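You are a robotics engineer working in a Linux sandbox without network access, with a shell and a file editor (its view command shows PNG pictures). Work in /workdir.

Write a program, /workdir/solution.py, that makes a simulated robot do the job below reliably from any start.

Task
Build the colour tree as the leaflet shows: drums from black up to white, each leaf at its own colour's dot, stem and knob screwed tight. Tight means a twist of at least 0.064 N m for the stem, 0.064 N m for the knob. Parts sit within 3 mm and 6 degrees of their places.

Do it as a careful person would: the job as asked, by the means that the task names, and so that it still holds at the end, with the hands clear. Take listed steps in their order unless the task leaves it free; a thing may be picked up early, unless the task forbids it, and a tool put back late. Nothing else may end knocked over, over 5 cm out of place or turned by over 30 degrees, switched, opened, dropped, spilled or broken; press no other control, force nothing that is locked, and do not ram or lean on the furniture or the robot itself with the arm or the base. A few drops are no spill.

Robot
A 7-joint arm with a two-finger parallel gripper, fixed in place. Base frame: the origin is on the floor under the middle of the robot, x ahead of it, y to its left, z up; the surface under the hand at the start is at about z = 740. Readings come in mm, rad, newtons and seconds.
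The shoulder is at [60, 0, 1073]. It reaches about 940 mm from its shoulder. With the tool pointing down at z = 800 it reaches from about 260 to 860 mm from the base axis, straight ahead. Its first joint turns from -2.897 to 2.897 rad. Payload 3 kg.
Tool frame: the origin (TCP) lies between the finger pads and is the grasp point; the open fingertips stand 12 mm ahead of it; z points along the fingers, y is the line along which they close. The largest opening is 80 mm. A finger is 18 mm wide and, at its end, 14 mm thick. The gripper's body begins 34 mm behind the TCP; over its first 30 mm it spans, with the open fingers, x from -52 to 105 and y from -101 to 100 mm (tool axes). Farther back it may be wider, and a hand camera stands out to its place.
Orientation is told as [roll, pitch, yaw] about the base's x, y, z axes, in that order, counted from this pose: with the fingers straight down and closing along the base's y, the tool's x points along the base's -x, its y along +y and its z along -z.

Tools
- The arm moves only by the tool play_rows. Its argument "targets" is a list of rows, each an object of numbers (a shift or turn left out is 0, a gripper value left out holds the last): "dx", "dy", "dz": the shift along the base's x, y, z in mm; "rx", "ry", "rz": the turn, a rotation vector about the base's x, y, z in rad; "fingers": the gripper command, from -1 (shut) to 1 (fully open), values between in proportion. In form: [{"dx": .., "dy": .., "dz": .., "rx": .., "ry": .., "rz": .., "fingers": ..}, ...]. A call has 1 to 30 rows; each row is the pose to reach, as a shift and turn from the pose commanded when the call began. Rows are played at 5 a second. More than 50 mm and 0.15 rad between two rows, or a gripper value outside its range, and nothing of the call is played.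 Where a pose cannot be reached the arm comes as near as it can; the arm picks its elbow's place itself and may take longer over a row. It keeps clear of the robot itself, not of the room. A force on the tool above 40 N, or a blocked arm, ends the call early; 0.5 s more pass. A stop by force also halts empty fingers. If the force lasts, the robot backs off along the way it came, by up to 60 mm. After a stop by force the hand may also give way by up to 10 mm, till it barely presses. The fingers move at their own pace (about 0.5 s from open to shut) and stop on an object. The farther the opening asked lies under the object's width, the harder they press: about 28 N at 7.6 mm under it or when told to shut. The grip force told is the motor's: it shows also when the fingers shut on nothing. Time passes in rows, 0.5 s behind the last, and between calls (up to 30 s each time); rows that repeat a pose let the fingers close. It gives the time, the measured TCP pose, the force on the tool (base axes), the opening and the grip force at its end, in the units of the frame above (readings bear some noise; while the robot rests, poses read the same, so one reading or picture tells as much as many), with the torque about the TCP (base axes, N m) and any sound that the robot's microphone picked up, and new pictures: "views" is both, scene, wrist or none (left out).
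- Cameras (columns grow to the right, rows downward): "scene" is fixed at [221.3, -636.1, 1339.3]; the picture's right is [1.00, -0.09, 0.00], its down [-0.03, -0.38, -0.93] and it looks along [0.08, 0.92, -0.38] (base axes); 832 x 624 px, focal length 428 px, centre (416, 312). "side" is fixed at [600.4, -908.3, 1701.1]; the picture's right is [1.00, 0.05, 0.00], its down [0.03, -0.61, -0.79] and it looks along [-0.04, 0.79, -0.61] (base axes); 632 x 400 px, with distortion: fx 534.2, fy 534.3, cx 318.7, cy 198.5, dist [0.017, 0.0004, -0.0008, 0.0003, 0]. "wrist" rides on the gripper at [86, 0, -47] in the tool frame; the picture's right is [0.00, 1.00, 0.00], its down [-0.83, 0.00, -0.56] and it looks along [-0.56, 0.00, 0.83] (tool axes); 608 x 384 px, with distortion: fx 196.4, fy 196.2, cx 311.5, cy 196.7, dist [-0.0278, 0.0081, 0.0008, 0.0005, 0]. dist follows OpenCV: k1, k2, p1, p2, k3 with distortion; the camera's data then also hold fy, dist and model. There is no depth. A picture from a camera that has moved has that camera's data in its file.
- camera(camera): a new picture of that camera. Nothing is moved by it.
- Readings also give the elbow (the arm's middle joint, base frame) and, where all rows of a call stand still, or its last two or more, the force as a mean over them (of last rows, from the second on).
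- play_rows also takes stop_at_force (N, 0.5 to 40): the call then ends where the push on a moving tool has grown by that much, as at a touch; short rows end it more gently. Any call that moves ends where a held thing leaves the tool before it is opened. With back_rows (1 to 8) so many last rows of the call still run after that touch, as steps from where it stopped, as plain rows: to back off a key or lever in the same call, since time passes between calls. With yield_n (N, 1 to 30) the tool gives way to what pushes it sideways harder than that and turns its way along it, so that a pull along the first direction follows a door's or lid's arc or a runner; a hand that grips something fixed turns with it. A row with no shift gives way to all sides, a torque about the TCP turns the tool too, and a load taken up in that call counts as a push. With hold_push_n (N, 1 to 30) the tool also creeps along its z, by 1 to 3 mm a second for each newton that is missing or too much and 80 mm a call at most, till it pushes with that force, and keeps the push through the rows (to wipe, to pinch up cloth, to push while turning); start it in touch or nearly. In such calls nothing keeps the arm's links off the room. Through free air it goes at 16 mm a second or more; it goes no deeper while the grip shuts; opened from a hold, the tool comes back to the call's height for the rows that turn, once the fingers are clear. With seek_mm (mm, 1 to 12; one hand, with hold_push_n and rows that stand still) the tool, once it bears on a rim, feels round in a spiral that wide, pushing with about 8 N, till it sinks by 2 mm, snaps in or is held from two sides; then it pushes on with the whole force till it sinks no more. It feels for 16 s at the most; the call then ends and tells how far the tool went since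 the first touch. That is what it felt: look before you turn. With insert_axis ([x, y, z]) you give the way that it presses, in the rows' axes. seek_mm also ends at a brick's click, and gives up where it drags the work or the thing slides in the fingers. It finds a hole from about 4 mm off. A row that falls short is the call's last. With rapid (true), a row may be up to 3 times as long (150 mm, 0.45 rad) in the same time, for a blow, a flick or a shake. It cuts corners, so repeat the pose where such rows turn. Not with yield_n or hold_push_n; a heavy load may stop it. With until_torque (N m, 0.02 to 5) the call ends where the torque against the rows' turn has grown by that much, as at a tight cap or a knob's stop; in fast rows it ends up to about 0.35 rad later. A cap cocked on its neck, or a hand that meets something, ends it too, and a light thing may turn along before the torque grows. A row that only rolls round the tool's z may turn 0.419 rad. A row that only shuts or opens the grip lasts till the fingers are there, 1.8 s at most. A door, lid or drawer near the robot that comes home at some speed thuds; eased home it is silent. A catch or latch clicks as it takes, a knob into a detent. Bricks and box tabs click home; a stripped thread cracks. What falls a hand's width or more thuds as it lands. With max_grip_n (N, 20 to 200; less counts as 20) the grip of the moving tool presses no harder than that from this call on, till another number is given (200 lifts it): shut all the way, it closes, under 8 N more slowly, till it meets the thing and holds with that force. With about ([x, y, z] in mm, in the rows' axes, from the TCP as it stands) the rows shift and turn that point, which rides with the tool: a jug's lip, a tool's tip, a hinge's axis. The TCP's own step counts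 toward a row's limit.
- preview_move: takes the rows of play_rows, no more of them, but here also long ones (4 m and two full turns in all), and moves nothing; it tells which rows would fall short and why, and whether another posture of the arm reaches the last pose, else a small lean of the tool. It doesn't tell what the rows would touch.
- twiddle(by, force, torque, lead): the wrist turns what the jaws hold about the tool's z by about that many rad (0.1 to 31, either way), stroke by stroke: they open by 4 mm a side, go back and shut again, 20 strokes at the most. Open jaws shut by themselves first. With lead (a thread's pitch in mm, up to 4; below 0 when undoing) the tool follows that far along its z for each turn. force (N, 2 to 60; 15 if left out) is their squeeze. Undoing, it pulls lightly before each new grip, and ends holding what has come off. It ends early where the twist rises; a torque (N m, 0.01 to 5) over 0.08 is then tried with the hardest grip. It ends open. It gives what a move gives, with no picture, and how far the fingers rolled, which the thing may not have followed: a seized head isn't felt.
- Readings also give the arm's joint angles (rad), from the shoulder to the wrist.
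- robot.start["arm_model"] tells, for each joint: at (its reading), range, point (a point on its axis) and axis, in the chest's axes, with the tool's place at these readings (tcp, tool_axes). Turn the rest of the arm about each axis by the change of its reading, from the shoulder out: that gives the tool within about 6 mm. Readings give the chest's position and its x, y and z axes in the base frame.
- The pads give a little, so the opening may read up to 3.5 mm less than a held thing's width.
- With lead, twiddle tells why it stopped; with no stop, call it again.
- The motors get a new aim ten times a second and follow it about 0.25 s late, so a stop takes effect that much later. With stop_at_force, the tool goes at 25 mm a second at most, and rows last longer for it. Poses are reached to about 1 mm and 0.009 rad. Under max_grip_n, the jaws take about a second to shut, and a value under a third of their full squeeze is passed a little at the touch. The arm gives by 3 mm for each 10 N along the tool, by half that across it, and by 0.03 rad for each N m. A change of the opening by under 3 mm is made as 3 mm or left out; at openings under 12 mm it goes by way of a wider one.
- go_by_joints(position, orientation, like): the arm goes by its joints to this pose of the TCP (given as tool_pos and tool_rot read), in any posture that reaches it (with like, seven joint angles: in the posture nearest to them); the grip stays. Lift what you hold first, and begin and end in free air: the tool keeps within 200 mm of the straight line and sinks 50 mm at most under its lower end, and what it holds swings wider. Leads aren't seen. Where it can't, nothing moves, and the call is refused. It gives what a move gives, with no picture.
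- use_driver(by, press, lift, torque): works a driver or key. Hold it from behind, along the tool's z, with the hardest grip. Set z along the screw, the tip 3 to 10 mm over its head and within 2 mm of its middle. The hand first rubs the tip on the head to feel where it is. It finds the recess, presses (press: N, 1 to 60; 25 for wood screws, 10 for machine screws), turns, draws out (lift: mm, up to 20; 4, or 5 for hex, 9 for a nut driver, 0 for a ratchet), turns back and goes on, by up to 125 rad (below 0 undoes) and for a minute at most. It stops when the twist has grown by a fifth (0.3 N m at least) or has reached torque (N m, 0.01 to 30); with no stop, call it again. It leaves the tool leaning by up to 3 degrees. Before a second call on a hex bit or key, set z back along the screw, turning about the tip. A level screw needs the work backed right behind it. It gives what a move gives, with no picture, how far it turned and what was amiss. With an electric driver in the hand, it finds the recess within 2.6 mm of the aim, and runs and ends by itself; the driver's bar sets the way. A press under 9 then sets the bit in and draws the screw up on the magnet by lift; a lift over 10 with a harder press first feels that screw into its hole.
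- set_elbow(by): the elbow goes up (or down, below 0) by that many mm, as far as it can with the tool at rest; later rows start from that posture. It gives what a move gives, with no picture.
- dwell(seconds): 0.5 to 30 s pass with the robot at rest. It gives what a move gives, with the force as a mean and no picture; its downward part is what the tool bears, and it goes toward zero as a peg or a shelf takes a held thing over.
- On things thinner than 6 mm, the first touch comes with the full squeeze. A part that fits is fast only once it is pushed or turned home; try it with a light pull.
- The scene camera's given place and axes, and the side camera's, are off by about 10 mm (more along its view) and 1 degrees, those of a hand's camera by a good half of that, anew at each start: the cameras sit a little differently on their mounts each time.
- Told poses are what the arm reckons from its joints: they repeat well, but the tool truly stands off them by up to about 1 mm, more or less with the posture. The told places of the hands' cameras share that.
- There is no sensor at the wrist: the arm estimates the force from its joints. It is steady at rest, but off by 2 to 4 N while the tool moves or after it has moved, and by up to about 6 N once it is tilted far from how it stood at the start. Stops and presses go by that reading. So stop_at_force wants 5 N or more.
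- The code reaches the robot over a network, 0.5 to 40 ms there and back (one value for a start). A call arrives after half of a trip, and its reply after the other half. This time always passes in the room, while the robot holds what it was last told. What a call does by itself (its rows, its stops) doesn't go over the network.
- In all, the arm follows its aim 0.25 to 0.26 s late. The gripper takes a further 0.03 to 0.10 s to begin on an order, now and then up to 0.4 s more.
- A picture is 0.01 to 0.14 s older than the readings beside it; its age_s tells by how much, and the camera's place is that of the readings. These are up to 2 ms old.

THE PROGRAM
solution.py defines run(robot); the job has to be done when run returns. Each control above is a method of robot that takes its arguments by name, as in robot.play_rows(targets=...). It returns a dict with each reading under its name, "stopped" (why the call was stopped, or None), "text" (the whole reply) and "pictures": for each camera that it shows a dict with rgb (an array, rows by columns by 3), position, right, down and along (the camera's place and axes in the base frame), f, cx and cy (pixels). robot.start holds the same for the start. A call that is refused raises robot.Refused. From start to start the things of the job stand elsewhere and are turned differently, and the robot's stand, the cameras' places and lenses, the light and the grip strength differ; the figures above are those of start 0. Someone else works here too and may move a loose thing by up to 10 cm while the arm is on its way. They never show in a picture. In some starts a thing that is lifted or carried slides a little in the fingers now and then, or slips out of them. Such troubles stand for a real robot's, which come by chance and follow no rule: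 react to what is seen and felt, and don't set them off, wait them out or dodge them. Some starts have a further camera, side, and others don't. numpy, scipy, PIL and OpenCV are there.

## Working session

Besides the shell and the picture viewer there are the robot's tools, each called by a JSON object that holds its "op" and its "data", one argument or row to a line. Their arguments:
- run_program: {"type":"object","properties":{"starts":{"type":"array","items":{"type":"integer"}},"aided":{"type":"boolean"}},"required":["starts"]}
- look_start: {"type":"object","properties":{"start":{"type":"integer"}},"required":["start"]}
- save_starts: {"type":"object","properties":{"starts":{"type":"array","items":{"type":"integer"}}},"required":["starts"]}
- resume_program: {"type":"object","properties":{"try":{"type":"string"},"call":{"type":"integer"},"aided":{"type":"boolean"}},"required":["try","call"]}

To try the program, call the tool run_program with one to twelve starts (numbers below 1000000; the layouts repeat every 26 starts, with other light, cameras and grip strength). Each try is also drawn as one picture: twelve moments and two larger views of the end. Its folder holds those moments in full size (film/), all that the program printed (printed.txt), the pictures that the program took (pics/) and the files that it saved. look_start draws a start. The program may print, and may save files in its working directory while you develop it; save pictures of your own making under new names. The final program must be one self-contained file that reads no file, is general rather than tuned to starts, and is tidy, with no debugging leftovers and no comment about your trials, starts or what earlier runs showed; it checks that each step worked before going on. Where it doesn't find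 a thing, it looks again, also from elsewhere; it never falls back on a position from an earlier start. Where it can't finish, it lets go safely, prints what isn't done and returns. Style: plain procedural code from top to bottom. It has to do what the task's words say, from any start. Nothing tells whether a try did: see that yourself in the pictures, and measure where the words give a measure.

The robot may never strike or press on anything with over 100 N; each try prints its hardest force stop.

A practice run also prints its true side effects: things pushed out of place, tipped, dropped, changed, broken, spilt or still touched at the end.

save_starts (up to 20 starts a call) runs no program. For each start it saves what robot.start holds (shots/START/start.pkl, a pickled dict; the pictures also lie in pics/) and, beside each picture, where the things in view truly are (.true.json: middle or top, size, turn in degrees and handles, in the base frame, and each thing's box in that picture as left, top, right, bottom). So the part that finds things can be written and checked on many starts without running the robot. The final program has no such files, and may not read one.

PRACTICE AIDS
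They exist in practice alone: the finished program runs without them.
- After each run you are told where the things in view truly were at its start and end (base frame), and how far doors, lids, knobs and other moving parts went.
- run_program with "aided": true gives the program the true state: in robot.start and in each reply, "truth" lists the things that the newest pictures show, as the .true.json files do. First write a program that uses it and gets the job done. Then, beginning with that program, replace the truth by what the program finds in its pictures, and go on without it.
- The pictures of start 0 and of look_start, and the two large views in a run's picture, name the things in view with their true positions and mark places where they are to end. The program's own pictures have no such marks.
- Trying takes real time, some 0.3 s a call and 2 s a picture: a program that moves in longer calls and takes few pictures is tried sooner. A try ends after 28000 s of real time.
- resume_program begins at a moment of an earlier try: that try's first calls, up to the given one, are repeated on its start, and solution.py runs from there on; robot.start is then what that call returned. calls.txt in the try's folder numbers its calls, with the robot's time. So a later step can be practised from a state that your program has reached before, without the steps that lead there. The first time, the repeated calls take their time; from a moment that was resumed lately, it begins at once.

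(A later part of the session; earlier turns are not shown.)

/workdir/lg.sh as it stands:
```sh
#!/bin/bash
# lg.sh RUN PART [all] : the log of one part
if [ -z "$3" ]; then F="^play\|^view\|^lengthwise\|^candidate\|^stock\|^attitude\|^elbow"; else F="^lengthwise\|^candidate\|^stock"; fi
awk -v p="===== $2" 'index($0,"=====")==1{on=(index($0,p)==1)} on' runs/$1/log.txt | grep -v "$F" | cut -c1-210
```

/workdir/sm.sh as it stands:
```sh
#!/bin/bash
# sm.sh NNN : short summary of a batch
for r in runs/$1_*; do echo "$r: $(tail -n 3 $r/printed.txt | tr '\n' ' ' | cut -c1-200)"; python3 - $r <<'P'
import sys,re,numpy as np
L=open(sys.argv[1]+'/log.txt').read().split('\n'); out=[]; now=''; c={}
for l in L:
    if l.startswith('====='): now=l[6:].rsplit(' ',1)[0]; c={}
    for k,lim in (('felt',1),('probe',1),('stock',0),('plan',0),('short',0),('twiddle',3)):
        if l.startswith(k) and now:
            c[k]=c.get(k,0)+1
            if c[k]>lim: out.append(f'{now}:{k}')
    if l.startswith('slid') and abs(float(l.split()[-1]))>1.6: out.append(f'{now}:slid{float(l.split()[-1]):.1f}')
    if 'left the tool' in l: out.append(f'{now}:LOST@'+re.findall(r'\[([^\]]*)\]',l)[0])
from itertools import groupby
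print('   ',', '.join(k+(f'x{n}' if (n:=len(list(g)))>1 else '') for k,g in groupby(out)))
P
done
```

```bash
cd /workdir && cat src/60_room.py src/80_planting.py src/90_main.py
```

```text
# ---------------------------------------------------------------- what stands where

def place_of(name):
    """Where a leaf belongs in the base."""
    angle = job.base[2] + DOT_ANGLES[list(DOTS).index(name)]
    return np.array([*(job.base[:2] + SLOT_START * heading(angle)[:2]), angle])


def known_pose(name):
    return leaf_pose(place_of(name), SLOT_FLOOR) if name in job.done else leaf_pose(job.slots[name], RACK_FLOOR)


def grip_point(leaf, z=RACK_FLOOR + LEAF_GRIP):
    return at_height(leaf, z) + GRIP_OUT * heading(leaf[2])


def rack_of(name):
    """The names of the leaves that came in the same rack, with their slots counted from this one."""
    numbers = {other: slots_apart(job.home[name], job.home[other]) for other in job.home}
    return {other: number for other, number in numbers.items() if number is not None}


def disc(middle, radius):
    return np.concatenate([middle + r * heading(np.arange(0, 2 * np.pi, 5 / r)) for r in np.arange(radius, 1, -6)])


def obstacles(but=()):
    """Points on the tops of all that stands on the table, but the named things."""
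    points = [disc(at_height(job.base, BASE_TOP), BASE_RADIUS + 2), job.leaflet]
    for name, foot in job.parts.items():
        if name not in but and (name not in job.done or name == 'stem'):
            points += [disc(foot + height * UP, radius) for radius, height in SHAPES[KINDS[name]] + CIRCLES[KINDS[name]]]
    if 'stem' not in but:
        points.append(disc(at_height(job.base if 'stem' in job.done else job.parts['stem'], STEM_TIP), 5.5))
        points.append(disc(at_height(job.base, BASE_TOP + DRUM_HEIGHT * len(set(DRUMS) & set(job.done))), 20))
    for name, slot in job.slots.items():
        if name not in but or 'rack' not in but:
            points += [at_height(rack_slot(slot, side), RACK_TOP) + np.linspace(-8, 76, 15)[:, None] * heading(slot[2])
                       for side in np.linspace(-0.5, 0.5, 7)]
        if name in job.done or name not in but:
            points += [placed(known_pose(name), [(x, y, top) for x in np.arange(right, left - 1, -CELL / 4) for y in (-2, 2)])
                       for left, _, right, top in leaf_boxes(name)[:4]]
    return np.concatenate(points)


def room_without(but):
    """The obstacles as solid columns, in a form that tells the distance to the nearest."""
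    tops = obstacles(but)
    layers = [tops - depth * UP for depth in np.arange(0, 150, 6)]
    return cKDTree(np.concatenate([layer[layer[:, 2] > TABLE] for layer in layers]))


def clearances(room, places, tools, opening):
    """For each pose, the least gaps that the fingers and the rest of the hand leave to the room."""
    fingers = [(x, side * (opening / 2 + out), z, radius) for side in (-1, 1) for x, out, z, radius in FINGER]
    balls = np.array([*fingers, *HAND], float)
    middles = np.asarray(places)[:, None] + balls[:, :3] @ np.swapaxes(tools, 1, 2)
    gaps = np.minimum(room.query(middles, distance_upper_bound=100)[0], 100) - balls[:, 3]
    body = np.minimum(gaps, middles[..., 2] - balls[:, 3] - TABLE)
    return gaps[:, :len(fingers)].min(1), body[:, len(fingers):].min(1)


def table_edge():
    """The point of the table's front edge that is nearest to the robot, and the angle of the way into the table."""
    grid = level_grid(at_height(job.base, TABLE), 760, 3.0)
    taken = blurred(covered(job.views, grid), 1)
    angles, distances = azimuth(job.base) + np.arange(-0.8, 0.8, 0.004), np.arange(150, 560, 1.0)
    sides = heading(angles + np.pi / 2)[:, None] * np.linspace(-400, 400, 41)[:, None]
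    lines = SHOULDER + (heading(angles)[:, None] * distances[:, None])[:, :, None] + sides[:, None]
    rise = gaussian_filter1d(sample(taken, (lines - grid[0, 0])[..., :2] / 3).mean(2), 3, order=1)
    angle, distance = np.unravel_index(rise.argmin(), rise.shape)
    return at_height(SHOULDER + distances[distance] * heading(angles[angle]), TABLE), angles[angle]


def roomiest_attitude(p, opening, but, pitches, blocked=(), axis=UP):
    """The attitude, shutting across axis, that leaves the hand most room at p, and that room. Upright is preferred."""
    options = np.array([(azimuth(p) + turn, pitch, 0) for pitch in pitches for turn in np.arange(-22, 26) * np.pi / 24])
    fingers, body = clearances(room_without(but), [p] * len(options), tool_axes(options), opening)
    gaps = np.minimum(fingers + 6, body)
    spare = np.minimum(spare_room(p, tool_axes(options)), spare_room(at_height(p, CLEAR), tool_axes(options)))
    yaw, pitch = options.T[:2]
    merit = (np.minimum(gaps, 18) + 3 * np.minimum(spare, 0) - 12 * np.abs(pitch) - 3 * (pitch != 0)
             - np.abs(wrap(yaw - azimuth(p) - 0.4)) - 25 * sum(np.abs(wrap(yaw - other[0])) < 0.2 for other in blocked))
    best = (merit - 300 * np.abs(tool_axes(options)[:, :, 1] @ axis)).argmax()
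    trace('attitude', options[best], gaps[best], spare[best])
    return within_wrist_range(options[best], p), min(gaps[best], spare[best] + SPARE)


def take_stock(views=(), but=None):
    """Looks over the table and notes where the parts that are still needed stand."""
    views = list(views) + survey()
    names = [name for name in KINDS if name not in job.done or name == 'stem']
    job.parts.update(find_round_parts(views, names))
    names = [name for name in LEAVES if name not in job.done and name != but]
    leaves = find_leaves(views, names) if names else {}
    job.home = {**leaves, **job.home}
    for name, leaf in leaves.items():
        move_rack(name, leaf)
    job.slots.update(leaves)
    job.views, job.leaflet = views, find_leaflet(views)
    trace('stock', job.parts, job.slots)


# ---------------------------------------------------------------- handling the leaves

def facing(leaf):
    """The attitude in which the camera looks at a leaf's stepped edge."""
    return within_wrist_range((leaf[2] + np.pi, 0, 0), grip_point(leaf))


def sight_leaf(name, leaf, floor=RACK_FLOOR):
    """A standing leaf's place from a look at its edge, or None if it doesn't stand near there."""
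    for _ in range(3):
        p = grip_point(leaf, floor + LEAF_GRIP + 51)
        view = look_from(p, facing(leaf), clear=CLEAR, opening=30)
        if apart(job.tcp, p) > 25:
            return None
        pose, sides = fit_leaf(view, name, leaf_pose(leaf, floor))
        leaf, before = standing(pose), leaf
        trace('leaf', name, leaf, leaf - before, sides, colour_name(view, name, pose, LEAVES))
        if sides < 0.3 or colour_name(view, name, pose, rack_of(name)) != name:
            return None
        if apart(leaf, before) < 4 and abs(wrap(leaf[2] - before[2])) < 0.04:
            return leaf
    return None


def grip_standing_leaf(leaf, floor):
    """Shuts the fingers on a standing leaf's faces; job.held is then its pose in the tool's frame."""
    p = grip_point(leaf, floor + LEAF_GRIP)
    move(p + 32 * UP, facing(leaf), opening=17)
    if not move(p, facing(leaf), step=5, rest=2, stop_at_force=8):
        set_fingers(0)
        job.held = ((leaf_pose(leaf, floor)[0] - job.tcp) @ job.tool * [1, 0, 1], FACE_GRIP)
        if holding(2 * LEAF_HALF):
            return True
    let_go(17)
    return False


def grip_leaf(name):
    """Grips a leaf in its slot of the rack; tells whether it stood there and is held."""
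    leaf = sight_leaf(name, job.slots[name])
    if leaf is not None:
        job.slots[name] = leaf
    return leaf is not None and grip_standing_leaf(leaf, RACK_FLOOR)


def lift_leaf(width=2 * LEAF_HALF):
    """Lifts the gripped leaf clear of its neighbours; tells whether it is still held."""
    move(job.aim[0] + 28 * UP, step=8)
    move(job.tcp + 120 * UP, step=20, near=True)
    return job.opening > max(1, width - 5)


def move_rack(name, leaf):
    """Notes that the named leaf has that pose now, and that its rack has gone with it."""
    job.slots.update({other: rack_slot(leaf, number) for other, number in rack_of(name).items()})


def rack_paths(start, plans, pivots):
    """Poses of a gripped leaf's middle as it turns its rack about pivots and drives it, by turns."""
    poses = [np.tile(start, (len(plans), 1))]
    for stage in range(3):
        turn, share, drive = plans[:, 3 * stage:3 * stage + 3].T
        x, y, angle = poses[-1].T
        pivot = pivots * np.clip(share, 0, 1)
        for t in (0.25, 0.5, 0.75, 1):
            new = angle + t * turn
            poses.append(np.stack([x + pivot * (np.sin(new) - np.sin(angle)),
                                   y + pivot * (np.cos(angle) - np.cos(new)), new], 1))
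        x, y, angle = poses[-1].T
        poses += [np.stack([x - t * drive * np.sin(angle), y + t * drive * np.cos(angle), angle], 1)
                  for t in (1 / 3, 2 / 3, 1)]
    return np.stack(poses, 1)


def plan_steering(handle):
    """A way to slide a rack by one of its leaves, so that all in it are in reach, near its home."""
    rack = rack_of(handle)
    middle = RACK_PITCH * (min(rack.values()) + max(rack.values())) / 2
    start, home = ([*grip_point(leaf)[:2], leaf[2]] for leaf in (job.slots[handle], job.home[handle]))
    left = RACK_PITCH * np.array([number for name, number in rack.items() if name not in job.done])
    points = np.unique(np.round(obstacles([*rack, 'rack']) / [8, 8, 1]) * [8, 8, 1], axis=0)
    points = points[(np.linalg.norm(points[:, :2] - start[:2], axis=1) < 300) & (points[:, 2] < STACK_TOP - 30)]
    weights = np.where(points[:, 2] < BASE_TOP - 1, 1.0, 6.0)

    def cost(plans):
        paths = rack_paths(start, plans, middle)
        places, along, across = paths * [1, 1, 0], heading(paths[..., 2]), heading(paths[..., 2] + np.pi / 2)
        centres = places + middle * across
        gaps = np.maximum(np.abs(along @ points.T - np.sum(centres * along, 2)[..., None]) - 44,
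                          np.abs(across @ points.T - np.sum(centres * across, 2)[..., None]) - 96)
        contact = (np.maximum(5 - gaps, 0) * weights).max(2)
        reach = np.linalg.norm((places - SHOULDER)[..., :2], axis=2).max(1)
        ends = np.linalg.norm((places[:, -1:] + left[:, None] * across[:, -1:] - SHOULDER)[..., :2], axis=2).max(1)
        away = np.linalg.norm(centres[:, -1] - at_height(home, 0) - middle * heading(home[2] + np.pi / 2), axis=1)
        length = np.linalg.norm(np.diff(paths, axis=1) * [1, 1, 95], axis=2).sum(1)
        return (contact.max(1) + contact.mean(1) + 5 * np.maximum(reach - 790, 0) + 5 * np.maximum(ends - 776, 0)
                + 0.3 * np.hypot(away, 95 * wrap(paths[:, -1, 2] - home[2])) + 0.04 * length)

    spread = np.tile([0.5, 0.6, 50], 3)
    plans = np.tile([0, 0.5, 0], 3) + np.random.default_rng(1).normal(size=(1500, 9)) * spread
    plan = evolve(cost, plans, 0.45 * spread, 27)
    trace('plan', handle, plan, cost(plan[None]))
    return rack_paths(start, plan[None], middle)[0]


def steer_rack(handle):
    """Slides a rack over the table by one of its leaves."""
    if not grip_leaf(handle):
        return False
    z, yaw, angle = job.aim[0][2], facing(job.slots[handle])[0], job.slots[handle][2]
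    for x, y, new in plan_steering(handle)[1:]:
        if move(np.array([x, y, z]), (yaw + new - angle, 0, 0), step=6, swing=0.05, stop_at_force=15):
            break
    angle = job.attitude[0] + np.pi
    move_rack(handle, np.array([*(job.tcp - GRIP_OUT * heading(angle))[:2], angle]))
    let_go(17)
    return True


def pick_leaf(name):
    """Draws a leaf out of its rack. A rack out of reach is first slid nearer, and later back."""
    def spare(other):
        return spare_reach(grip_point(job.slots[other]), facing(job.slots[other]))

    returned = False
    for _ in range(6):
        if name not in job.slots:
            take_stock()
            continue
        mates = [other for other in rack_of(name) if other not in job.done]
        astray = apart(job.slots[name], job.home[name]) > 20 or abs(wrap(job.slots[name][2] - job.home[name][2])) > 0.2
        if spare(name) < SPARE:
            going = steer_rack(max(mates, key=spare))
        elif mates == [name] and astray and not returned:
            going = returned = steer_rack(name)
        elif grip_leaf(name) and lift_leaf():
            return
        else:
            going = False
        if not going:
            before = job.slots[name]
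            take_stock(but=name)
            if apart(before, job.slots[name]) < 15:
                if not (spare(name) >= SPARE and grip_leaf(name) and lift_leaf()):
                    recover_leaf(name)
                return
    raise Stuck(f'the {name} leaf could not be picked up')


def leaf_in_hand():
    return job.tcp + job.tool @ job.held[0], job.tool @ job.held[1]


def over_slot(name, height, outward=0.0, sideways=0.0, tilt=0.0):
    """The tool's pose that has the held leaf's corner so far from the outer end of its slot's mouth."""
    corner, axes = leaf_pose(place_of(name), BASE_TOP + height, tilt)
    tool = axes @ job.held[1].T
    return corner + outward * heading(place_of(name)[2]) + sideways * axes[:, 1] - tool @ job.held[0], tool


def corner_depth():
    return BASE_TOP - leaf_in_hand()[0][2]


def steepest_tilt(name):
    """How far the held leaf can be tilted outward over its slot within the arm's reach."""
    for tilt in (0.15, 0.12):
        p, tool = over_slot(name, 5, 5, 0, tilt)
        if spare_reach(p, attitude_of(tool)) > 15:
            return tilt
    return 0.09


def feel_corner(name):
    """Touches the base beside the slot with the held leaf's corner, in case it has slid in the fingers."""
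    tilt = steepest_tilt(name)
    if go(over_slot(name, 70, 12, 8), step=30) or go(over_slot(name, 24, 5, 8, tilt), step=15, swing=0.05):
        return False
    if not go(over_slot(name, -8, 5, 8, tilt), step=4, stop_at_force=6) or not holding(2 * LEAF_HALF):
        return False
    trace('slid', name, -corner_depth())
    job.held = (job.held[0] + corner_depth() * UP @ job.tool, job.held[1])
    return not go(over_slot(name, 4, 5, 8, tilt), step=4)


def slip_into_slot(name, sweep, inset):
    """Sweeps the tilted leaf's corner across its slot till it drops in, then rights the leaf and seats it."""
    tilt = steepest_tilt(name)
    go(over_slot(name, 3, -inset, 0, tilt), step=4, rest=1)
    zigzag = zip(np.linspace(0.5, -2.5, 13), np.sin(np.arange(13) * np.pi / 4) * sweep)
    play([over_slot(name, height, -inset, side, tilt) for height, side in zigzag])
    play([over_slot(name, height, -inset, 0, tilt) for height in (-3.5, -4.5, -5.5, -6.5)], stop_at_force=6)
    trace('probe', name, corner_depth(), job.reply['ft_force'])
    if corner_depth() < 4.5:
        return False
    play([over_slot(name, -6, 1.2, 0, t) for t in np.r_[tilt, np.linspace(tilt, 0, 8)]]
         + [over_slot(name, height, 0.5) for height in (-8, -10, -12, -14, -16, -17)], stop_at_force=8)
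    trace('seat', name, corner_depth(), job.reply['ft_force'], job.attitude[1:])
    return corner_depth() > 12 and holding(2 * LEAF_HALF)


def fit_leaf_in_base(name):
    pick_leaf(name)
    for sweep, inset in ((2, 1.8), (2.5, 1.8), (3, 4), (3.5, 0)):
        p, tool = over_slot(name, 175, 12, 8)
        attitude = attitude_of(tool)
        if travel(drawn_in(p, attitude), attitude, p[2], picture=True) or not holding(2 * LEAF_HALF):
            return False
        check_base(snapshot())
        if feel_corner(name) and slip_into_slot(name, sweep, inset):
            return True
        move(job.tcp + 18 * UP, step=5)
        if not holding(2 * LEAF_HALF):
            return False
        go(over_slot(name, 50, 10), step=15, swing=0.05)
    return False


# ---------------------------------------------------------------- the job

def put_back(name):
    """Sets a part that is still held down on the table, or the stem in its holder."""
    if job.reply['grip_force'] < 5 or job.opening < 1:
        return
    if name in LEAVES:
        lay_leaf_down(name)
    elif name == 'stem':
        p = job.parts['stem'] + 8 * UP - job.tool @ job.held
        travel(p + 30 * UP, job.attitude)
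        move(p - 2 * UP, step=3, stop_at_force=6)
        let_go(job.opening + 12)
    else:
        set_down(name, job.pitch, job.held[2])


def rim_step(view, top, radius):
    """How much the colour changes across the far side of a level ring round the stem."""
    ways = heading(np.arctan2(*(top - view.place)[1::-1]) + np.r_[-1.2:-0.45:0.1, 0.5:1.25:0.1])
    inside, outside = (np.log(colours_at(view, top + (radius + out) * ways) + 12) for out in (-3, 3))
    return np.median(np.linalg.norm(inside - outside, axis=1))


def in_place(name):
    """Whether a look shows a drum, a leaf or the crown in its place on the tree."""
    if name in LEAVES:
        place = place_of(name)
        leaf = sight_leaf(name, place, SLOT_FLOOR)
        trace('placed', name, leaf is not None and leaf - place)
        return leaf is not None and apart(leaf, place) < 3 and abs(wrap(leaf[2] - place[2])) < 0.1
    radius, length = BULKS[KINDS[name]]
    top = at_height(job.base, length + (STACK_TOP if name == 'crown' else BASE_TOP + DRUM_HEIGHT * DRUMS.index(name)))
    for yaw in azimuth(top) + np.array([0.9, -0.7]):
        view = look_from(at_height(top - 70 * heading(yaw), CLEAR + 10), (yaw, 0, 0), clear=CLEAR, opening=80)
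        trace('placed', name, np.array([rim_step(view, top + up * UP, radius) for up in (-24, 0, 24)]), _n[0])
    return True


def install(name):
    fit = {'stem': fit_stem, 'crown': fit_crown, 'knob': fit_knob}.get(name, fit_drum if name in DRUMS else fit_leaf_in_base)
    trace('=====', name, job.reply['time_s']); job.now = name; dump_state('state_%s.pkl' % name)
    for _ in range(3):
        if fit(name):
            let_go(job.opening + 10)
            if name not in ('stem', 'knob'): in_place(name)
            job.done.append(name)
            return
        put_back(name)
    raise Stuck(f'the {name} could not be fitted')


def run(robot):
    job.robot, job.mount = robot, np.zeros(7)
    job.parts, job.lights, job.slots, job.home, job.done = {}, {}, {}, {}, []
    note(robot.start)
    steps = ['stem', *DRUMS, *LEAVES, 'crown', 'knob']
    try:
        take_stock(find_base())
        for name in steps:
            install(name)
            if name in ('orange', 'knob'):
                for turn in (-0.6, 0.9):
                    look_at(at_height(job.base, 840), 240, (azimuth(job.base) + turn, 0.3, 0), clear=CLEAR, opening=80)
    except (Stuck, robot.Refused) as trouble:
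        print(f'Stopped: {trouble}.')
        put_back(steps[len(job.done)])
    move(at_height(job.tcp, max(HIGH, job.tcp[2])))
    left = [name for name in steps if name not in job.done]
    print('Not done: ' + ', '.join(left) if left else 'The colour tree is built.')
```

```bash
cd /workdir && ./sm.sh 039; ./lg.sh 039_start85 green all | head -80
```

```text
runs/039_start78: The colour tree is built. 
    stem:felt, black drum:LOST@708.6  23.  779.8, black drum:stock, white drum:LOST@213.4 369.3 925.7, white drum:stock, dark blue:plan, yellow:LOST@819.1  62.2 891.5, yellow:stock
runs/039_start79: The colour tree is built. 
    dark grey drum:stock, dark blue:plan
runs/039_start80: The colour tree is built. 
    light blue:shortx4
runs/039_start81: The colour tree is built. 
    stem:felt, black drum:felt
runs/039_start82: The colour tree is built. 
    stem:felt
runs/039_start83: The colour tree is built. 
    green:stock
runs/039_start84: Stopped: the lime leaf lies where the hand cannot get at it. Not done: lime, purple, yellow, pink, red, orange, crown, knob 
    stem:felt, dark grey drum:felt, mid grey drum:felt, white drum:felt, dark blue:plan, lime:slid22.4, lime:probex3, lime:stock, lime:LOST@ 515.7  113.7 1075.3, lime:stock
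runs/039_start85: Stopped: the green leaf was not found. Not done: green, dark blue, lime, purple, yellow, pink, red, orange, crown, knob 
    green:stockx2
runs/039_start86: The colour tree is built. 
    teal:plan, red:plan
runs/039_start87: The colour tree is built. 
    teal:plan, red:plan
runs/039_start88: The colour tree is built. 
    dark grey drum:slid16.7, lime:slid13.4, knob:LOST@791.9 -17.8 781.2, knob:stock
runs/039_start89: The colour tree is built. 
    
===== green 518.7
play [627.4 424.4 954.4] [ 3.984 -0.005 -0.002] err [-0.4 -0.5 -0.6] F [-1.4, -1.5, -2.0] 29.5  t 519.6 q3 0.269
play [494.2 596.1 955.9] [0.784 0.    0.   ] err [0.284 0.267 0.9  ] F [0.0, -2.7, -1.3] 29.5  t 525.1 q3 -0.211
play [494.3 596.2 914.8] [ 0.787  0.002 -0.002] err [ 0.384  0.367 -0.2  ] F [-0.2, -0.2, 0.4] 29.5  t 526.2 q3 -0.197
view 51
true green [418.0, 714.0, 813.0] [ -4.3 137.4 168. ] tilt 0 yaw -148.0 [746.0, 879.0]
leaf green [525.312 614.613  -2.418] [ 5.233 -7.383 -6.345] 0.315 orange
play [494.5 595.9 954.7] [0.787 0.002 0.   ] err [ 0.2 -0.3 -0.3] F [0.4, -1.3, -1.1] 29.5  t 527.0 q3 -0.236
play [497.5 589.7 954.6] [ 0.723  0.002 -0.   ] err [-0.084 -0.415 -0.4  ] F [-2.1, -1.2, -1.1] 29.5  t 527.7 q3 -0.246
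play [497.9 590.2 915.5] [0.723 0.    0.   ] err [0.316 0.085 0.5  ] F [-0.6, -1.3, -2.6] 29.5  t 528.8 q3 -0.232
view 52
true green [418.0, 714.0, 813.0] [  3.5 145.7 169. ] tilt 0 yaw -148.0 [746.0, 879.0]
leaf green [534.797 608.114  -2.55 ] [ 9.485 -6.499 -0.132] 0.363 lime
play [497.5 590.3 954.7] [0.721 0.002 0.   ] err [-0.4  0.1 -0.3] F [-1.1, -1.2, -2.9] 29.5  t 529.7 q3 -0.234
play [503.9 588.2 955.3] [0.592 0.    0.   ] err [-0.179  0.711  0.3  ] F [-0.8, -0.5, -0.9] 29.5  t 530.4 q3 -0.253
play [504.1 587.2 915.2] [0.594 0.    0.   ] err [ 0.021 -0.289  0.2  ] F [-1.6, -1.1, -0.9] 29.5  t 531.5 q3 -0.239
view 53
true green [418.0, 714.0, 813.0] [ 25.9 153.3 168.7] tilt 0 yaw -148.0 [746.0, 879.0]
leaf green [532.983 607.719  -2.6  ] [-1.814 -0.395 -0.05 ] 0.39 lime
play [ 504.1  586.9 1074.7] [ 0.594 -0.002 -0.002] err [ 0.  -0.3 -0.3] F [-0.9, -2.2, -3.0] 29.5  t 533.1 q3 -0.278
play [ 417.   257.7 1074.7] [0.625 0.12  0.002] err [ 0.205  0.217 -0.3  ] F [0.2, 0.1, -0.4] 29.5  t 535.4 q3 -0.403
elbow [ 0.611 -0.255  0.012  2.318  0.005  1.201 -0.003] [ 417.   257.5 1075. ] [0.625 0.12  0.002] 536.9
play [ 417.   257.4 1074.9] [0.625 0.12  0.002] err [ 0.205 -0.083 -0.1  ] F [-1.4, 0.8, 0.6] 80.0  t 538.0 q3 0.012
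view 54
true green [418.0, 714.0, 813.0] [-271.9  369.2  295.2] tilt 0 yaw -148.0 [746.0, 879.0]
play [ 249.3  397.8 1074.8] [ 1.126  0.119 -0.004] err [-0.373  0.781 -0.2  ] F [0.2, -2.2, -1.8] 80.0  t 539.6 q3 0.264
play [ 249.7  397.5 1074.8] [ 1.124  0.117 -0.002] err [ 0.027  0.481 -0.2  ] F [0.0, -2.0, -1.7] 80.0  t 540.8 q3 0.264
view 55
true green [418.0, 714.0, 813.0] [-360.8  -14.6  284.7] tilt 0 yaw -148.0 [746.0, 879.0]
play [  56.8  519.9 1075. ] [1.579 0.124 0.003] err [-0.956 -0.095  0.   ] F [1.3, -1.6, -1.3] 80.0  t 542.6 q3 0.529
elbow [ 1.044 -0.019  0.529  2.054  0.016  1.227 -0.01 ] [  56.4  519.5 1075. ] [1.578 0.122 0.005] 544.1
play [  58.4  519.9 1075.1] [ 1.576  0.121 -0.004] err [ 0.644 -0.095  0.1  ] F [-1.0, -1.4, -2.5] 80.0  t 545.2 q3 0.529
view 56
true green [418.0, 714.0, 813.0] [-197.  -359.7  304.9] tilt 0 yaw -148.0 [746.0, 879.0]
play [ 281.7  653.7 1075. ] [1.243 0.124 0.002] err [ 0.929 -0.028  0.   ] F [-0.8, -0.8, -1.1] 80.0  t 546.9 q3 0.37
play [ 281.2  654.2 1085.9] [ 1.241  0.122 -0.002] err [-0.5    0.5    0.189] F [-0.8, -1.4, -1.4] 80.0  t 547.8 q3 0.37
elbow [ 1.225  0.555  0.03   1.218 -0.017  1.494  0.014] [ 281.   654.6 1085.4] [ 1.241  0.126 -0.004] 549.2
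play [ 281.2  653.  1075.9] [1.241 0.119 0.001] err [ 0.429 -0.728  0.9  ] F [0.0, -1.4, -0.2] 80.0  t 550.5 q3 0.033
view 57
true green [418.0, 714.0, 813.0] [-107.  -109.9  315.3] tilt 0 yaw -148.0 [746.0, 879.0]
play [ 475.6  550.7 1074.8] [0.925 0.117 0.007] err [ 0.396 -0.395 -0.2  ] F [-1.7, -1.0, -2.3] 80.0  t 552.2 q3 -0.066
play [ 475.4  551.  1075. ] [ 0.927  0.122 -0.002] err [ 0.196 -0.095  0.   ] F [-1.2, -2.7, -0.4] 80.0  t 553.5 q3 -0.068
view 58
true green [418.0, 714.0, 813.0] [-101.6  144.2  314.6] tilt 0 yaw -148.0 [746.0, 879.0]
play [ 714.   220.5 1074.8] [ 0.325  0.12  -0.   ] err [ 0.146  0.104 -0.2  ] F [-1.7, -0.6, -2.2] 80.0  t 556.4 q3 -0.316
elbow [ 0.326  0.55  -0.002  1.255  0.     1.459  0.002] [ 714.4  220.4 1075.1] [ 0.325  0.12  -0.002] 557.6
play [ 713.7  220.4 1074.5] [ 0.325  0.12  -0.   ] err [-0.154  0.004 -0.5  ] F [-1.4, -1.0, -0.9] 80.0  t 559.0 q3 -0.002
view 59
true green [418.0, 714.0, 813.0] [115.9 562.2 340.8] tilt 0 yaw -148.0 [746.0, 879.0]
play [ 750.     4.2 1074.9] [0.007 0.121 0.002] err [ 0.009  0.673 -0.1  ] F [-2.1, -1.4, -1.6] 80.0  t 561.4 q3 -0.119
play [ 750.     3.1 1074.9] [0.007 0.121 0.002] err [ 0.009 -0.427 -0.1  ] F [-0.9, -0.9, -2.5] 80.0  t 563.5 q3 -0.119
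view 60
true green [418.0, 714.0, 813.0] [318.5 712.6 367.4] tilt 0 yaw -148.0 [746.0, 879.0]
play [ 598.4 -152.8 1074.5] [-0.279  0.119 -0.   ] err [-0.575 -0.794 -0.5  ] F [-1.1, -1.4, -1.8] 80.0  t 565.4 q3 -0.251
play [ 598.6 -152.5 1074.6] [-0.279  0.119 -0.   ] err [-0.375 -0.494 -0.4  ] F [-1.1, -1.3, -1.8] 80.0  t 566.5 q3 -0.251
view 61
true green [418.0, 714.0, 813.0] [403.8 783.3 375.2] tilt 0 yaw -148.0 [746.0, 879.0]
play [ 496.2   55.7 1075.6] [ 0.127  0.115 -0.005] err [-0.361  0.794  0.6  ] F [0.0, -1.6, 0.7] 80.0  t 568.2 q3 -0.033
play [ 496.5   55.  1075.4] [0.127 0.119 0.   ] err [-0.061  0.094  0.4  ] F [0.4, -1.6, -0.7] 80.0  t 569.3 q3 -0.035
view 62
true green [418.0, 714.0, 813.0] [-11.2 663.6 326.4] tilt 0 yaw -148.0 [746.0, 879.0]
play [494.4 596.4 955.7] [0.783 0.002 0.002] err [0.484 0.567 0.7  ] F [-0.3, -2.1, -1.3] 80.0  t 589.5 q3 0.321
play [493.9 595.7 967. ] [0.783 0.002 0.003] err [-0.5   -0.7   -0.545] F [-1.1, -0.1, -2.8] 80.0  t 590.2 q3 0.323
elbow [ 0.929  0.7    0.016  1.306 -0.007  1.138  0.161] [494.5 595.7 967.5] [0.782 0.002 0.004] 591.3
play [493.2 596.1 914.3] [0.782 0.002 0.004] err [-0.716  0.267 -0.7  ] F [-0.2, -0.7, -2.2] 30.1  t 592.8 q3 0.019
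view 63
true green [418.0, 714.0, 813.0] [ -4.4 136.2 168.3] tilt 0 yaw -148.0 [746.0, 879.0]
leaf green [525.33  615.495  -2.412] [ 5.251 -6.501 -6.339] 0.302 orange
play [493.1 596.1 955.1] [0.782 0.002 0.004] err [-0.1  0.   0.1] F [-0.5, -1.2, -1.4] 30.1  t 593.7 q3 0.024
play [497.7 590.  954.6] [0.728 0.    0.004] err [-0.046 -0.834 -0.4  ] F [-0.1, -1.1, -0.6] 30.1  t 594.4 q3 0.014
play [497.6 591.  914.8] [ 0.736  0.    -0.003] err [-0.146  0.166 -0.2  ] F [0.3, -0.6, -0.6] 30.1  t 595.5 q3 0.014
view 64
true green [418.0, 714.0, 813.0] [  1.9 144.9 167.9] tilt 0 yaw -148.0 [746.0, 879.0]
leaf green [533.766 607.929  -2.547] [ 8.436 -7.566 -0.135] 0.394 lime
play [497.3 591.2 954.9] [ 0.736  0.002 -0.003] err [-0.3  0.2 -0.1] F [-0.6, -2.7, -1.7] 30.1  t 596.3 q3 0.019
play [502.9 587.1 955. ] [ 0.595  0.    -0.004] err [-0.208 -0.114  0.   ] F [-1.5, -1.4, -2.3] 30.1  t 597.2 q3 -0.005
play [502.8 587.5 915.3] [ 0.597 -0.002 -0.004] err [-0.308  0.286  0.3  ] F [-0.7, -1.9, -1.6] 30.1  t 598.3 q3 -0.002
view 65
true green [418.0, 714.0, 813.0] [ 24.7 152.7 168.2] tilt 0 yaw -148.0 [746.0, 879.0]
leaf green [534.115 608.294  -2.6  ] [ 0.35   0.365 -0.053] 0.413 lime
```

```bash
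cd /workdir && grep -n "^leaf\|^stock" runs/039_start85/log.txt | head -30 | cut -c1-1200; ls runs/039_start85 runs/039_start85/pics | head -60; cat dev/lib.py; cat dev/dbg.py
```

```text
62:leaf green [0.065 0.    0.    0.    0.092]
63:leaf orange [0.    0.227 0.    0.    0.109]
64:stock {'black drum': array([643.69484479, 100.21160639, 740.        ]), 'dark grey drum': array([406.79484479, 311.31160639, 740.        ]), 'mid grey drum': array([213.79484479, 616.71160639, 740.        ]), 'pale grey drum': array([688.79484479, 194.71160639, 740.        ]), 'white drum': array([387.79484479, 514.81160639, 740.        ]), 'knob': array([908.29484479,  77.81160639, 740.        ]), 'stem': array([304.89484479, 532.81160639, 740.        ]), 'crown': array([758.49484479,  69.91160639, 740.        ])} {'light blue': array([512.73779646, 639.64012686,   3.67734513]), 'lime': array([532.13634923, 606.96450673,   3.67734513]), 'pink': array([493.3392437 , 672.31574699,   3.67734513]), 'orange': array([473.94069093, 704.99136711,   3.67734513]), 'teal': array([841.26465598, 223.4398672 ,   3.84907463]), 'dark blue': array([890.65873829, 165.67980632,   3.84907463]), 'purple': array([791.87057368, 281.19992809,   3.84907463]), 'yellow': array([865.96169713, 194.55983676,   3.84907463]), 'red': array([816.56761483, 252.31989764,   3.84907463]), 'green': array([520.07911603, 621.99587764,   3.92699082])}
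327:leaf light blue [514.76  640.128  -2.585] [ 2.023  0.488 -6.263] 0.588 light blue
356:leaf light blue [596.632 402.549   1.489] [ 6.569 -0.055  0.021] 0.459 light blue
363:leaf light blue [595.787 402.017   1.492] [-0.846 -0.533  0.003] 0.465 light blue
371:leaf teal [843.014 225.673  -2.411] [ 1.749  2.233 -6.26 ] 0.464 teal
400:leaf teal [602.981 396.968   0.839] [ 0.352 -0.582 -0.003] 0.442 teal
408:leaf green [525.312 614.613  -2.418] [ 5.233 -7.383 -6.345] 0.315 orange
414:leaf green [534.797 608.114  -2.55 ] [ 9.485 -6.499 -0.132] 0.363 lime
420:leaf green [532.983 607.719  -2.6  ] [-1.814 -0.395 -0.05 ] 0.39 lime
466:stock {'black drum': array([644.19484479, 100.61160639, 740.        ]), 'dark grey drum': array([407.19484479, 311.81160639, 740.        ]), 'mid grey drum': array([214.09484479, 617.11160639, 740.        ]), 'pale grey drum': array([688.89484479, 194.91160639, 740.        ]), 'white drum': array([388.39484479, 515.21160639, 740.        ]), 'knob': array([907.93798136,  77.27224811, 740.        ]), 'stem': array([305.13798136, 532.67224811, 740.        ]), 'crown': array([757.63798136,  69.87224811, 740.        ])} {'light blue': array([510.62801787, 638.01571492,   3.71508824]), 'lime': array([531.24574184, 606.09535373,   3.71508824]), 'pink': array([490.0102939 , 669.93607611,   3.71508824]), 'orange': array([469.39256993, 701.85643729,   3.71508824]), 'teal': array([841.70378574, 223.63937021,   3.86487097]), 'dark blue': array([892.00406489, 166.66672838,   3.86487097]), 'purple': array([791.40350659, 280.61201204,   3.86487097]), 'yellow': array([866.85392532, 195.1530493 ,   3.86487097]), 'red': array([816.55364617, 252.12569113,   3.86487097]), 'green': array([520.07911603, 621.99587764,   3.92699082])}
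473:leaf green [525.33  615.495  -2.412] [ 5.251 -6.501 -6.339] 0.302 orange
479:leaf green [533.766 607.929  -2.547] [ 8.436 -7.566 -0.135] 0.394 lime
485:leaf green [534.115 608.294  -2.6  ] [ 0.35   0.365 -0.053] 0.413 lime
560:stock {'black drum': array([644.19484479, 100.61160639, 740.        ]), 'dark grey drum': array([407.19484479, 311.81160639, 740.        ]), 'mid grey drum': array([214.09484479, 617.11160639, 740.        ]), 'pale grey drum': array([688.89484479, 194.91160639, 740.        ]), 'white drum': array([388.39484479, 515.21160639, 740.        ]), 'knob': array([907.93798136,  77.27224811, 740.        ]), 'stem': array([305.13798136, 532.57224811, 740.        ]), 'crown': array([757.93798136,  69.87224811, 740.        ])} {'light blue': array([510.62801787, 638.01571492,   3.71508824]), 'lime': array([531.24574184, 606.09535373,   3.71508824]), 'pink': array([490.0102939 , 669.93607611,   3.71508824]), 'orange': array([469.39256993, 701.85643729,   3.71508824]), 'teal': array([840.20378574, 222.63937021,   3.84272213]), 'dark blue': array([889.2299531 , 164.56670096,   3.84272213]), 'purple': array([791.17761838, 280.71203946,   3.84272213]), 'yellow': array([864.71686942, 193.60303558,   3.84272213]), 'red': array([815.69070206, 251.67570484,   3.84272213]), 'green': array([520.07911603, 621.99587764,   3.92699082])}
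runs/039_start85:
calls.txt
film
film.png
log.txt
pics
printed.txt
solution.py
state_black drum.pkl
state_dark grey drum.pkl
state_green.pkl
state_light blue.pkl
state_mid grey drum.pkl
state_pale grey drum.pkl
state_stem.pkl
state_teal.pkl
state_white drum.pkl
view001.pkl
view002.pkl
view003.pkl
view004.pkl
view005.pkl
view006.pkl
view007.pkl
view008.pkl
view009.pkl
view010.pkl
view011.pkl
view012.pkl
view013.pkl
view014.pkl
view015.pkl
view016.pkl
view017.pkl
view018.pkl
view019.pkl
view020.pkl
view021.pkl
view022.pkl
view023.pkl
view024.pkl
view025.pkl
view026.pkl
view027.pkl
view028.pkl
view029.pkl
view030.pkl
view031.pkl
view032.pkl
view033.pkl
view034.pkl
view035.pkl
view036.pkl
view037.pkl
view038.pkl
view039.pkl
view040.pkl
view041.pkl
view042.pkl
view043.pkl
import sys, glob, pickle, json, os, time
sys.path.insert(0,'/workdir/dev')
import numpy as np
from PIL import Image
from geo import sheet, truth
np.set_printoptions(suppress=True,precision=3,linewidth=200)
def trace(*a): print(*[np.round(x,3) if isinstance(x,(np.ndarray,float,np.floating)) else x for x in a])
for _f in sorted(glob.glob('/workdir/src/[0-9]*.py')): exec(compile(open(_f).read(),_f,'exec'))
job.mount=np.zeros(7)
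def save(im,path='/workdir/v/a.png',g=1.0,k=1):
    im=np.clip(np.asarray(im,float),0,255); im=(255*(im/255)**g).astype(np.uint8)
    if k!=1: im=cv2.resize(im,None,fx=k,fy=k,interpolation=cv2.INTER_CUBIC)
    Image.fromarray(im).save(path)
def loadv(f):
    d=pickle.load(open(f,'rb')); d['rgb']=d['rgb'].astype(np.float32); return SimpleNamespace(**d)
def loadrun(r):
    vs=[loadv(f) for f in sorted(glob.glob(f'/workdir/runs/{r}/view*.pkl'))]
    m=[v for v in vs if v.base is not None]
    if m: job.mount=np.r_[m[0].mount,0][:7]; job.base=m[0].base
    return vs
def show(vs,out='/workdir/v/a.png',cols=3,scale=1): sheet([(v.rgb if hasattr(v,'rgb') else v).clip(0,255).astype(np.uint8) for v in vs],out,cols,scale)
def table_colour(vs):
    ring=at_height(job.base,TABLE)+135*heading(np.arange(90)*np.pi/45)
    job.table_colour=np.median(np.concatenate([colours_at(v,ring)[in_sight(v,ring)] for v in vs[1:6]]),0)
def truth_of(vs):
    T={}
    for v in vs:
        for t in v.truth or []: T[t['name'].replace(' colour leaf','')]=t
    return T
R10=sorted(r for r in os.listdir('/workdir/runs') if r[:3]=='010')
def setup(r):
    vs=loadrun(r); table_colour(vs)
    dots=np.median([colours_at(v,dot_places(job.base)) for v in vs[:5]],0)
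    job.hues=dict(zip(DOTS,hue_and_saturation(dots)[0])); return vs
def true_leaf(t):
    a=np.radians(t['yaw']); return np.array([*(np.array(t['centre'])-heading(a)*t['size'][0]/2)[:2],a])
def overlay(v,name,pose,box=(100,384,230,390),k=3):
    im=cv2.resize((255*(v.rgb/255)**0.7).astype(np.uint8),None,fx=k,fy=k,interpolation=cv2.INTER_CUBIC)
    eye=(camera_pose(v)[0]-pose[0])@pose[1]
    for x,z in leaf_corners(name,eye):
        for y in (-1,1):
            a,b=((project(v,pose[0]+np.array([[x,2*y,z],[x,4*y,z]])@pose[1].T)+0.5)*k-0.5)
            cv2.line(im,tuple((a*16).astype(int)),tuple((b*16).astype(int)),(255,255,255),1,cv2.LINE_AA,4)
    return im[box[0]*k:box[1]*k,box[2]*k:box[3]*k]
import pickle as _pk
np.set_printoptions(suppress=True, linewidth=200)
_log=open('log.txt','w')
def trace(*a):
    _log.write(' '.join(str(np.round(x,3) if isinstance(x,(np.ndarray,float,np.floating)) else x) for x in a)+'\n'); _log.flush()
_n=[0]
def keep(view):
    _n[0]+=1
    d=dict(vars(view)); d['rgb']=view.rgb.astype(np.uint8); d['truth']=job.reply.get('truth'); d['mount']=job.mount; d['base']=getattr(job,'base',None)
    _pk.dump(d,open('view%03d.pkl'%_n[0],'wb')); trace('view',_n[0])
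    for t in d['truth'] or []:
        if t['name'].replace(' colour leaf','').replace(' disc','')==getattr(job,'now',None):
            q=(np.array(t['centre'])-view.tcp)@view.tool
            if 'leaf' in t['name']: q=q+[68-t['size'][0]/2,0,66.5]
            trace('true',job.now,t['centre'],np.round(q,1),'tilt',t['tilt'],'yaw',t['yaw'],t['foot_top_z'])
def dump_state(name='state.pkl'):
    _pk.dump({k:v for k,v in vars(job).items() if k not in ('robot','reply')},open(name,'wb'))
def load_state(path,robot):
    vars(job).update(_pk.load(open(path,'rb'))); job.robot=robot; note(robot.start)
def brief(tag):
    t=[l for l in job.reply['text'].split('\n') if not l.startswith(('chest','elbow','joint','pictures','tool_rot'))]
    trace(tag,'|','; '.join(t))

def over(name,h,lat=0,rad=0):
    a=job.base[2]+DOT_ANGLES[list(DOTS).index(name)]
    p=at_height(job.base,BASE_TOP+128+h)+(SLOT_START+34+rad)*heading(a)+lat*heading(a+np.pi/2)
    return p,within_wrist_range((a+np.pi,0,0),p)
def foot(name,x=0):
    p,a=over(name,0); F=np.array([heading(a[0]+np.pi),heading(a[0]-np.pi/2),UP])
    return F@(job.tcp+job.tool@[x,0,128]-(p-128*UP))
def tr(name):
    for t in job.reply.get('truth') or []:
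        if t['name'].startswith(name): return t
def say(tag,name='light blue'):
    snapshot(); t=tr(name); print(tag, t and (t['centre'],t['tilt'],t['yaw'],t['foot_top_z']), 'open',job.opening,'tcp',job.tcp,'att',job.attitude.round(3))
    return t
def resume(robot):
    vars(job).update(_pk.loads(STATE)); job.robot=robot; note(robot.start)
```

```bash
cd /workdir && ./lg.sh 039_start84 lime | head -120
```

```text
===== lime 659.4
true lime [477.0, 495.0, 813.0] [ 28.9   2.5 168.3] tilt 0 yaw -141.0 [746.0, 879.0]
leaf lime [512.058 520.252  -2.467] [ 2.26   1.333 -6.289] 0.474 lime
true lime [631.0, 324.0, 982.0] [ 34.3  -1.2 141.3] tilt 5 yaw -25.0 [912.0, 1052.0]
base [554.009 349.127   0.196] [ 0.16  -0.174  0.   ] 7 7 0.136
slid lime 22.434
probe lime 0.579 [1.5, 1.7, 0.5]
true lime [628.0, 325.0, 1005.0] [ 34.9  -1.3 140.9] tilt 5 yaw -25.0 [935.0, 1075.0]
base [553.909 349.182   0.196] [-0.1    0.055 -0.   ] 8 7 0.663
slid lime -0.194
probe lime 0.452 [0.6, 0.3, -0.9]
true lime [629.0, 325.0, 1005.0] [ 35.   -1.  140.7] tilt 5 yaw -25.0 [935.0, 1075.0]
base [553.995 349.143   0.198] [ 0.086 -0.04   0.001] 8 7 0.725
slid lime -0.25
probe lime 0.275 [0.6, 0.6, 0.5]
true lime [629.0, 324.0, 1004.0] [ 35.5  -0.1 141. ] tilt 5 yaw -25.0 [934.0, 1075.0]
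base [554.086 348.802   0.197] [ 0.091 -0.341 -0.001] 8 7 0.68
slid lime -0.451
probe lime 0.125 [1.5, 1.2, -0.2]
lay 10.188 False [551.141 158.074 837.333] [2.618 0.    0.8  ]
true lime [528.0, 102.0, 742.0] [ 238.4 -336.2  239.8] tilt 90 yaw -26.0 [740.0, 744.0]
leaf lime [506.01  526.109  -2.423] [-6.048  5.857  0.044] 0.312 orange
true lime [528.0, 102.0, 742.0] [ -15.6 -185.7  397.2] tilt 90 yaw -26.0 [740.0, 744.0]
true lime [528.0, 102.0, 742.0] [ 125.2 -376.6  412.8] tilt 90 yaw -26.0 [740.0, 744.0]
true lime [528.0, 102.0, 742.0] [ 399.6 -467.8  444.7] tilt 90 yaw -26.0 [740.0, 744.0]
true lime [528.0, 102.0, 742.0] [ 421.9 -407.4  450.6] tilt 90 yaw -26.0 [740.0, 744.0]
true lime [528.0, 102.0, 742.0] [ 307.1 -309.3  434.8] tilt 90 yaw -26.0 [740.0, 744.0]
true lime [528.0, 102.0, 742.0] [198.  -48.6 422.7] tilt 90 yaw -26.0 [740.0, 744.0]
true lime [528.0, 102.0, 742.0] [206.1 104.7 424. ] tilt 90 yaw -26.0 [740.0, 744.0]
true lime [528.0, 102.0, 742.0] [124.4 227.7 415.1] tilt 90 yaw -26.0 [740.0, 744.0]
true lime [528.0, 102.0, 742.0] [-50.6  47.9 392.7] tilt 90 yaw -26.0 [740.0, 744.0]
leaf yellow [0.    0.    0.    0.    0.001 0.    0.001 0.    0.    0.01  0.357 0.    0.149]
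true lime [528.0, 102.0, 742.0] [ 230.6 -336.7  239.7] tilt 90 yaw -26.0 [740.0, 744.0]
leaf lime [497.122 518.516  -2.422] [-12.418   2.043  -6.23 ] 0.284 yellow
true lime [528.0, 102.0, 742.0] [-89.1  26.3 399. ] tilt 90 yaw -26.0 [740.0, 744.0]
true lime [528.0, 102.0, 742.0] [-51.   32.6 399.6] tilt 90 yaw -26.0 [740.0, 744.0]
true lime [528.0, 102.0, 742.0] [-28.5  -0.7 399.7] tilt 90 yaw -26.0 [740.0, 744.0]
true lime [528.0, 102.0, 742.0] [-53. -33. 399.] tilt 90 yaw -26.0 [740.0, 744.0]
true lime [528.0, 102.0, 742.0] [-90.9 -22.8 400.1] tilt 90 yaw -26.0 [740.0, 744.0]
fit [2.431 2.43 ] [4.639 4.633]
loose lime [526.837 101.474 743.287] tilt 90.807 yaw -26.185 0.685
true lime [528.0, 102.0, 742.0] [ 24.1  -2.5 202.3] tilt 90 yaw -26.0 [740.0, 744.0]
flat [528.564 100.965 742.   ] [ 1.725 -0.577  0.009] 0.345
grip 16.498 (array([-42.5, -10. ,  73. ]), array([1.12203062, 0.        , 0.        ]), (np.float64(51.0), 1))
reached [0.133 0.003 0.7  ] [1.0, 1.6, -1.3]
gripped 50.2 51.0
lay -17.04 True [662.746 -73.155 752.6  ] [-2.357  0.002 -0.003]
true lime [115.0, -127.0, 105.0] [ 398.4 -122.   954.7] tilt 140 yaw -115.0 [41.0, 170.0]
flat [646.294 -56.854 742.   ] [-9.28  -0.658 -0.037] 0.046
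true lime [115.0, -127.0, 105.0] [-588.   140.5 1037.4] tilt 140 yaw -115.0 [41.0, 170.0]
true lime [115.0, -127.0, 105.0] [-125.8  542.3 1035.2] tilt 140 yaw -115.0 [41.0, 169.0]
true lime [115.0, -127.0, 105.0] [ 413.9  248.2 1038.8] tilt 140 yaw -115.0 [41.0, 169.0]
true lime [115.0, -127.0, 105.0] [ 349.5 -355.7 1036.1] tilt 140 yaw -115.0 [41.0, 169.0]
true lime [115.0, -127.0, 105.0] [-249.3 -511.8 1036. ] tilt 140 yaw -115.0 [41.0, 169.0]
fit [0.546 0.478] [-1.498 -4.268]
loose lime [597.542 -78.515 779.006] tilt 88.524 yaw 141.707 0.017
true lime [115.0, -127.0, 105.0] [ 371.7 -137.7 1085.6] tilt 140 yaw -115.0 [41.0, 169.0]
true lime [115.0, -127.0, 105.0] [ 433.1 -102.1 1094.6] tilt 140 yaw -115.0 [41.0, 169.0]
true lime [116.0, -127.0, 105.0] [ 550.4  -56.4 1107.3] tilt 140 yaw -115.0 [41.0, 169.0]
true lime [116.0, -127.0, 105.0] [ 693.5  -94.9 1125.3] tilt 140 yaw -115.0 [41.0, 169.0]
true lime [116.0, -127.0, 105.0] [ 658.2 -126.2 1120.9] tilt 140 yaw -115.0 [41.0, 169.0]
true lime [116.0, -127.0, 105.0] [ 576.9 -135.5 1112.9] tilt 140 yaw -115.0 [41.0, 169.0]
true lime [116.0, -127.0, 105.0] [ 537.6 -126.9 1105.5] tilt 140 yaw -115.0 [41.0, 169.0]
true lime [116.0, -127.0, 105.0] [ 379.3 -105.2 1084.7] tilt 140 yaw -115.0 [41.0, 169.0]
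true lime [116.0, -127.0, 105.0] [ 301.  -131.7 1078.6] tilt 140 yaw -115.0 [41.0, 169.0]
leaf yellow [0.    0.    0.    0.    0.001 0.    0.001 0.    0.    0.022 0.35  0.    0.155]
true lime [116.0, -127.0, 105.0] [-803.5  150.6 1032.9] tilt 140 yaw -115.0 [41.0, 169.0]
true lime [116.0, -127.0, 105.0] [-199.8  798.6 1035. ] tilt 140 yaw -115.0 [41.0, 169.0]
true lime [116.0, -127.0, 105.0] [ 703.1  487.9 1032.8] tilt 141 yaw -115.0 [41.0, 169.0]
true lime [116.0, -127.0, 105.0] [ 672.4 -541.6 1035. ] tilt 141 yaw -115.0 [41.0, 169.0]
true lime [116.0, -127.0, 105.0] [-272.4 -793.  1039.9] tilt 141 yaw -115.0 [41.0, 169.0]
fit [1.075 1.013] [-0.592 -0.616]
loose lime [588.61  662.873 826.852] tilt 122.404 yaw -63.112 0.108
true lime [116.0, -126.0, 105.0] [-261.7  129.5 1036.8] tilt 141 yaw -115.0 [42.0, 169.0]
true lime [116.0, -126.0, 105.0] [ -17.7  234.3 1035.4] tilt 141 yaw -115.0 [42.0, 169.0]
true lime [116.0, -126.0, 105.0] [ 170.7   33.3 1036.6] tilt 141 yaw -115.0 [42.0, 169.0]
true lime [116.0, -126.0, 105.0] [  50.6 -208.6 1036.3] tilt 141 yaw -115.0 [42.0, 169.0]
true lime [117.0, -126.0, 105.0] [-213.1 -182.  1037.4] tilt 141 yaw -115.0 [42.0, 169.0]
fit [0.563 0.578] [-1.475 -1.456]
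loose lime [353.254 -47.551 782.246] tilt 87.014 yaw -123.903 0.019
true lime [117.0, -126.0, 105.0] [-773.   164.4 1040.4] tilt 141 yaw -115.0 [42.0, 169.0]
true lime [117.0, -126.0, 105.0] [-188.6  778.1 1036.5] tilt 141 yaw -115.0 [42.0, 169.0]
true lime [117.0, -126.0, 105.0] [ 661.5  452.4 1038.2] tilt 141 yaw -115.0 [42.0, 169.0]
true lime [117.0, -126.0, 105.0] [ 618.5 -518.4 1037.1] tilt 141 yaw -115.0 [42.0, 169.0]
true lime [117.0, -126.0, 105.0] [-289.7 -772.9 1034.5] tilt 141 yaw -115.0 [42.0, 169.0]
fit [0.952 0.975] [-0.802 -0.801]
loose lime [571.287 587.858 780.301] tilt 84.441 yaw 37.45 0.085
grip -inf None
```

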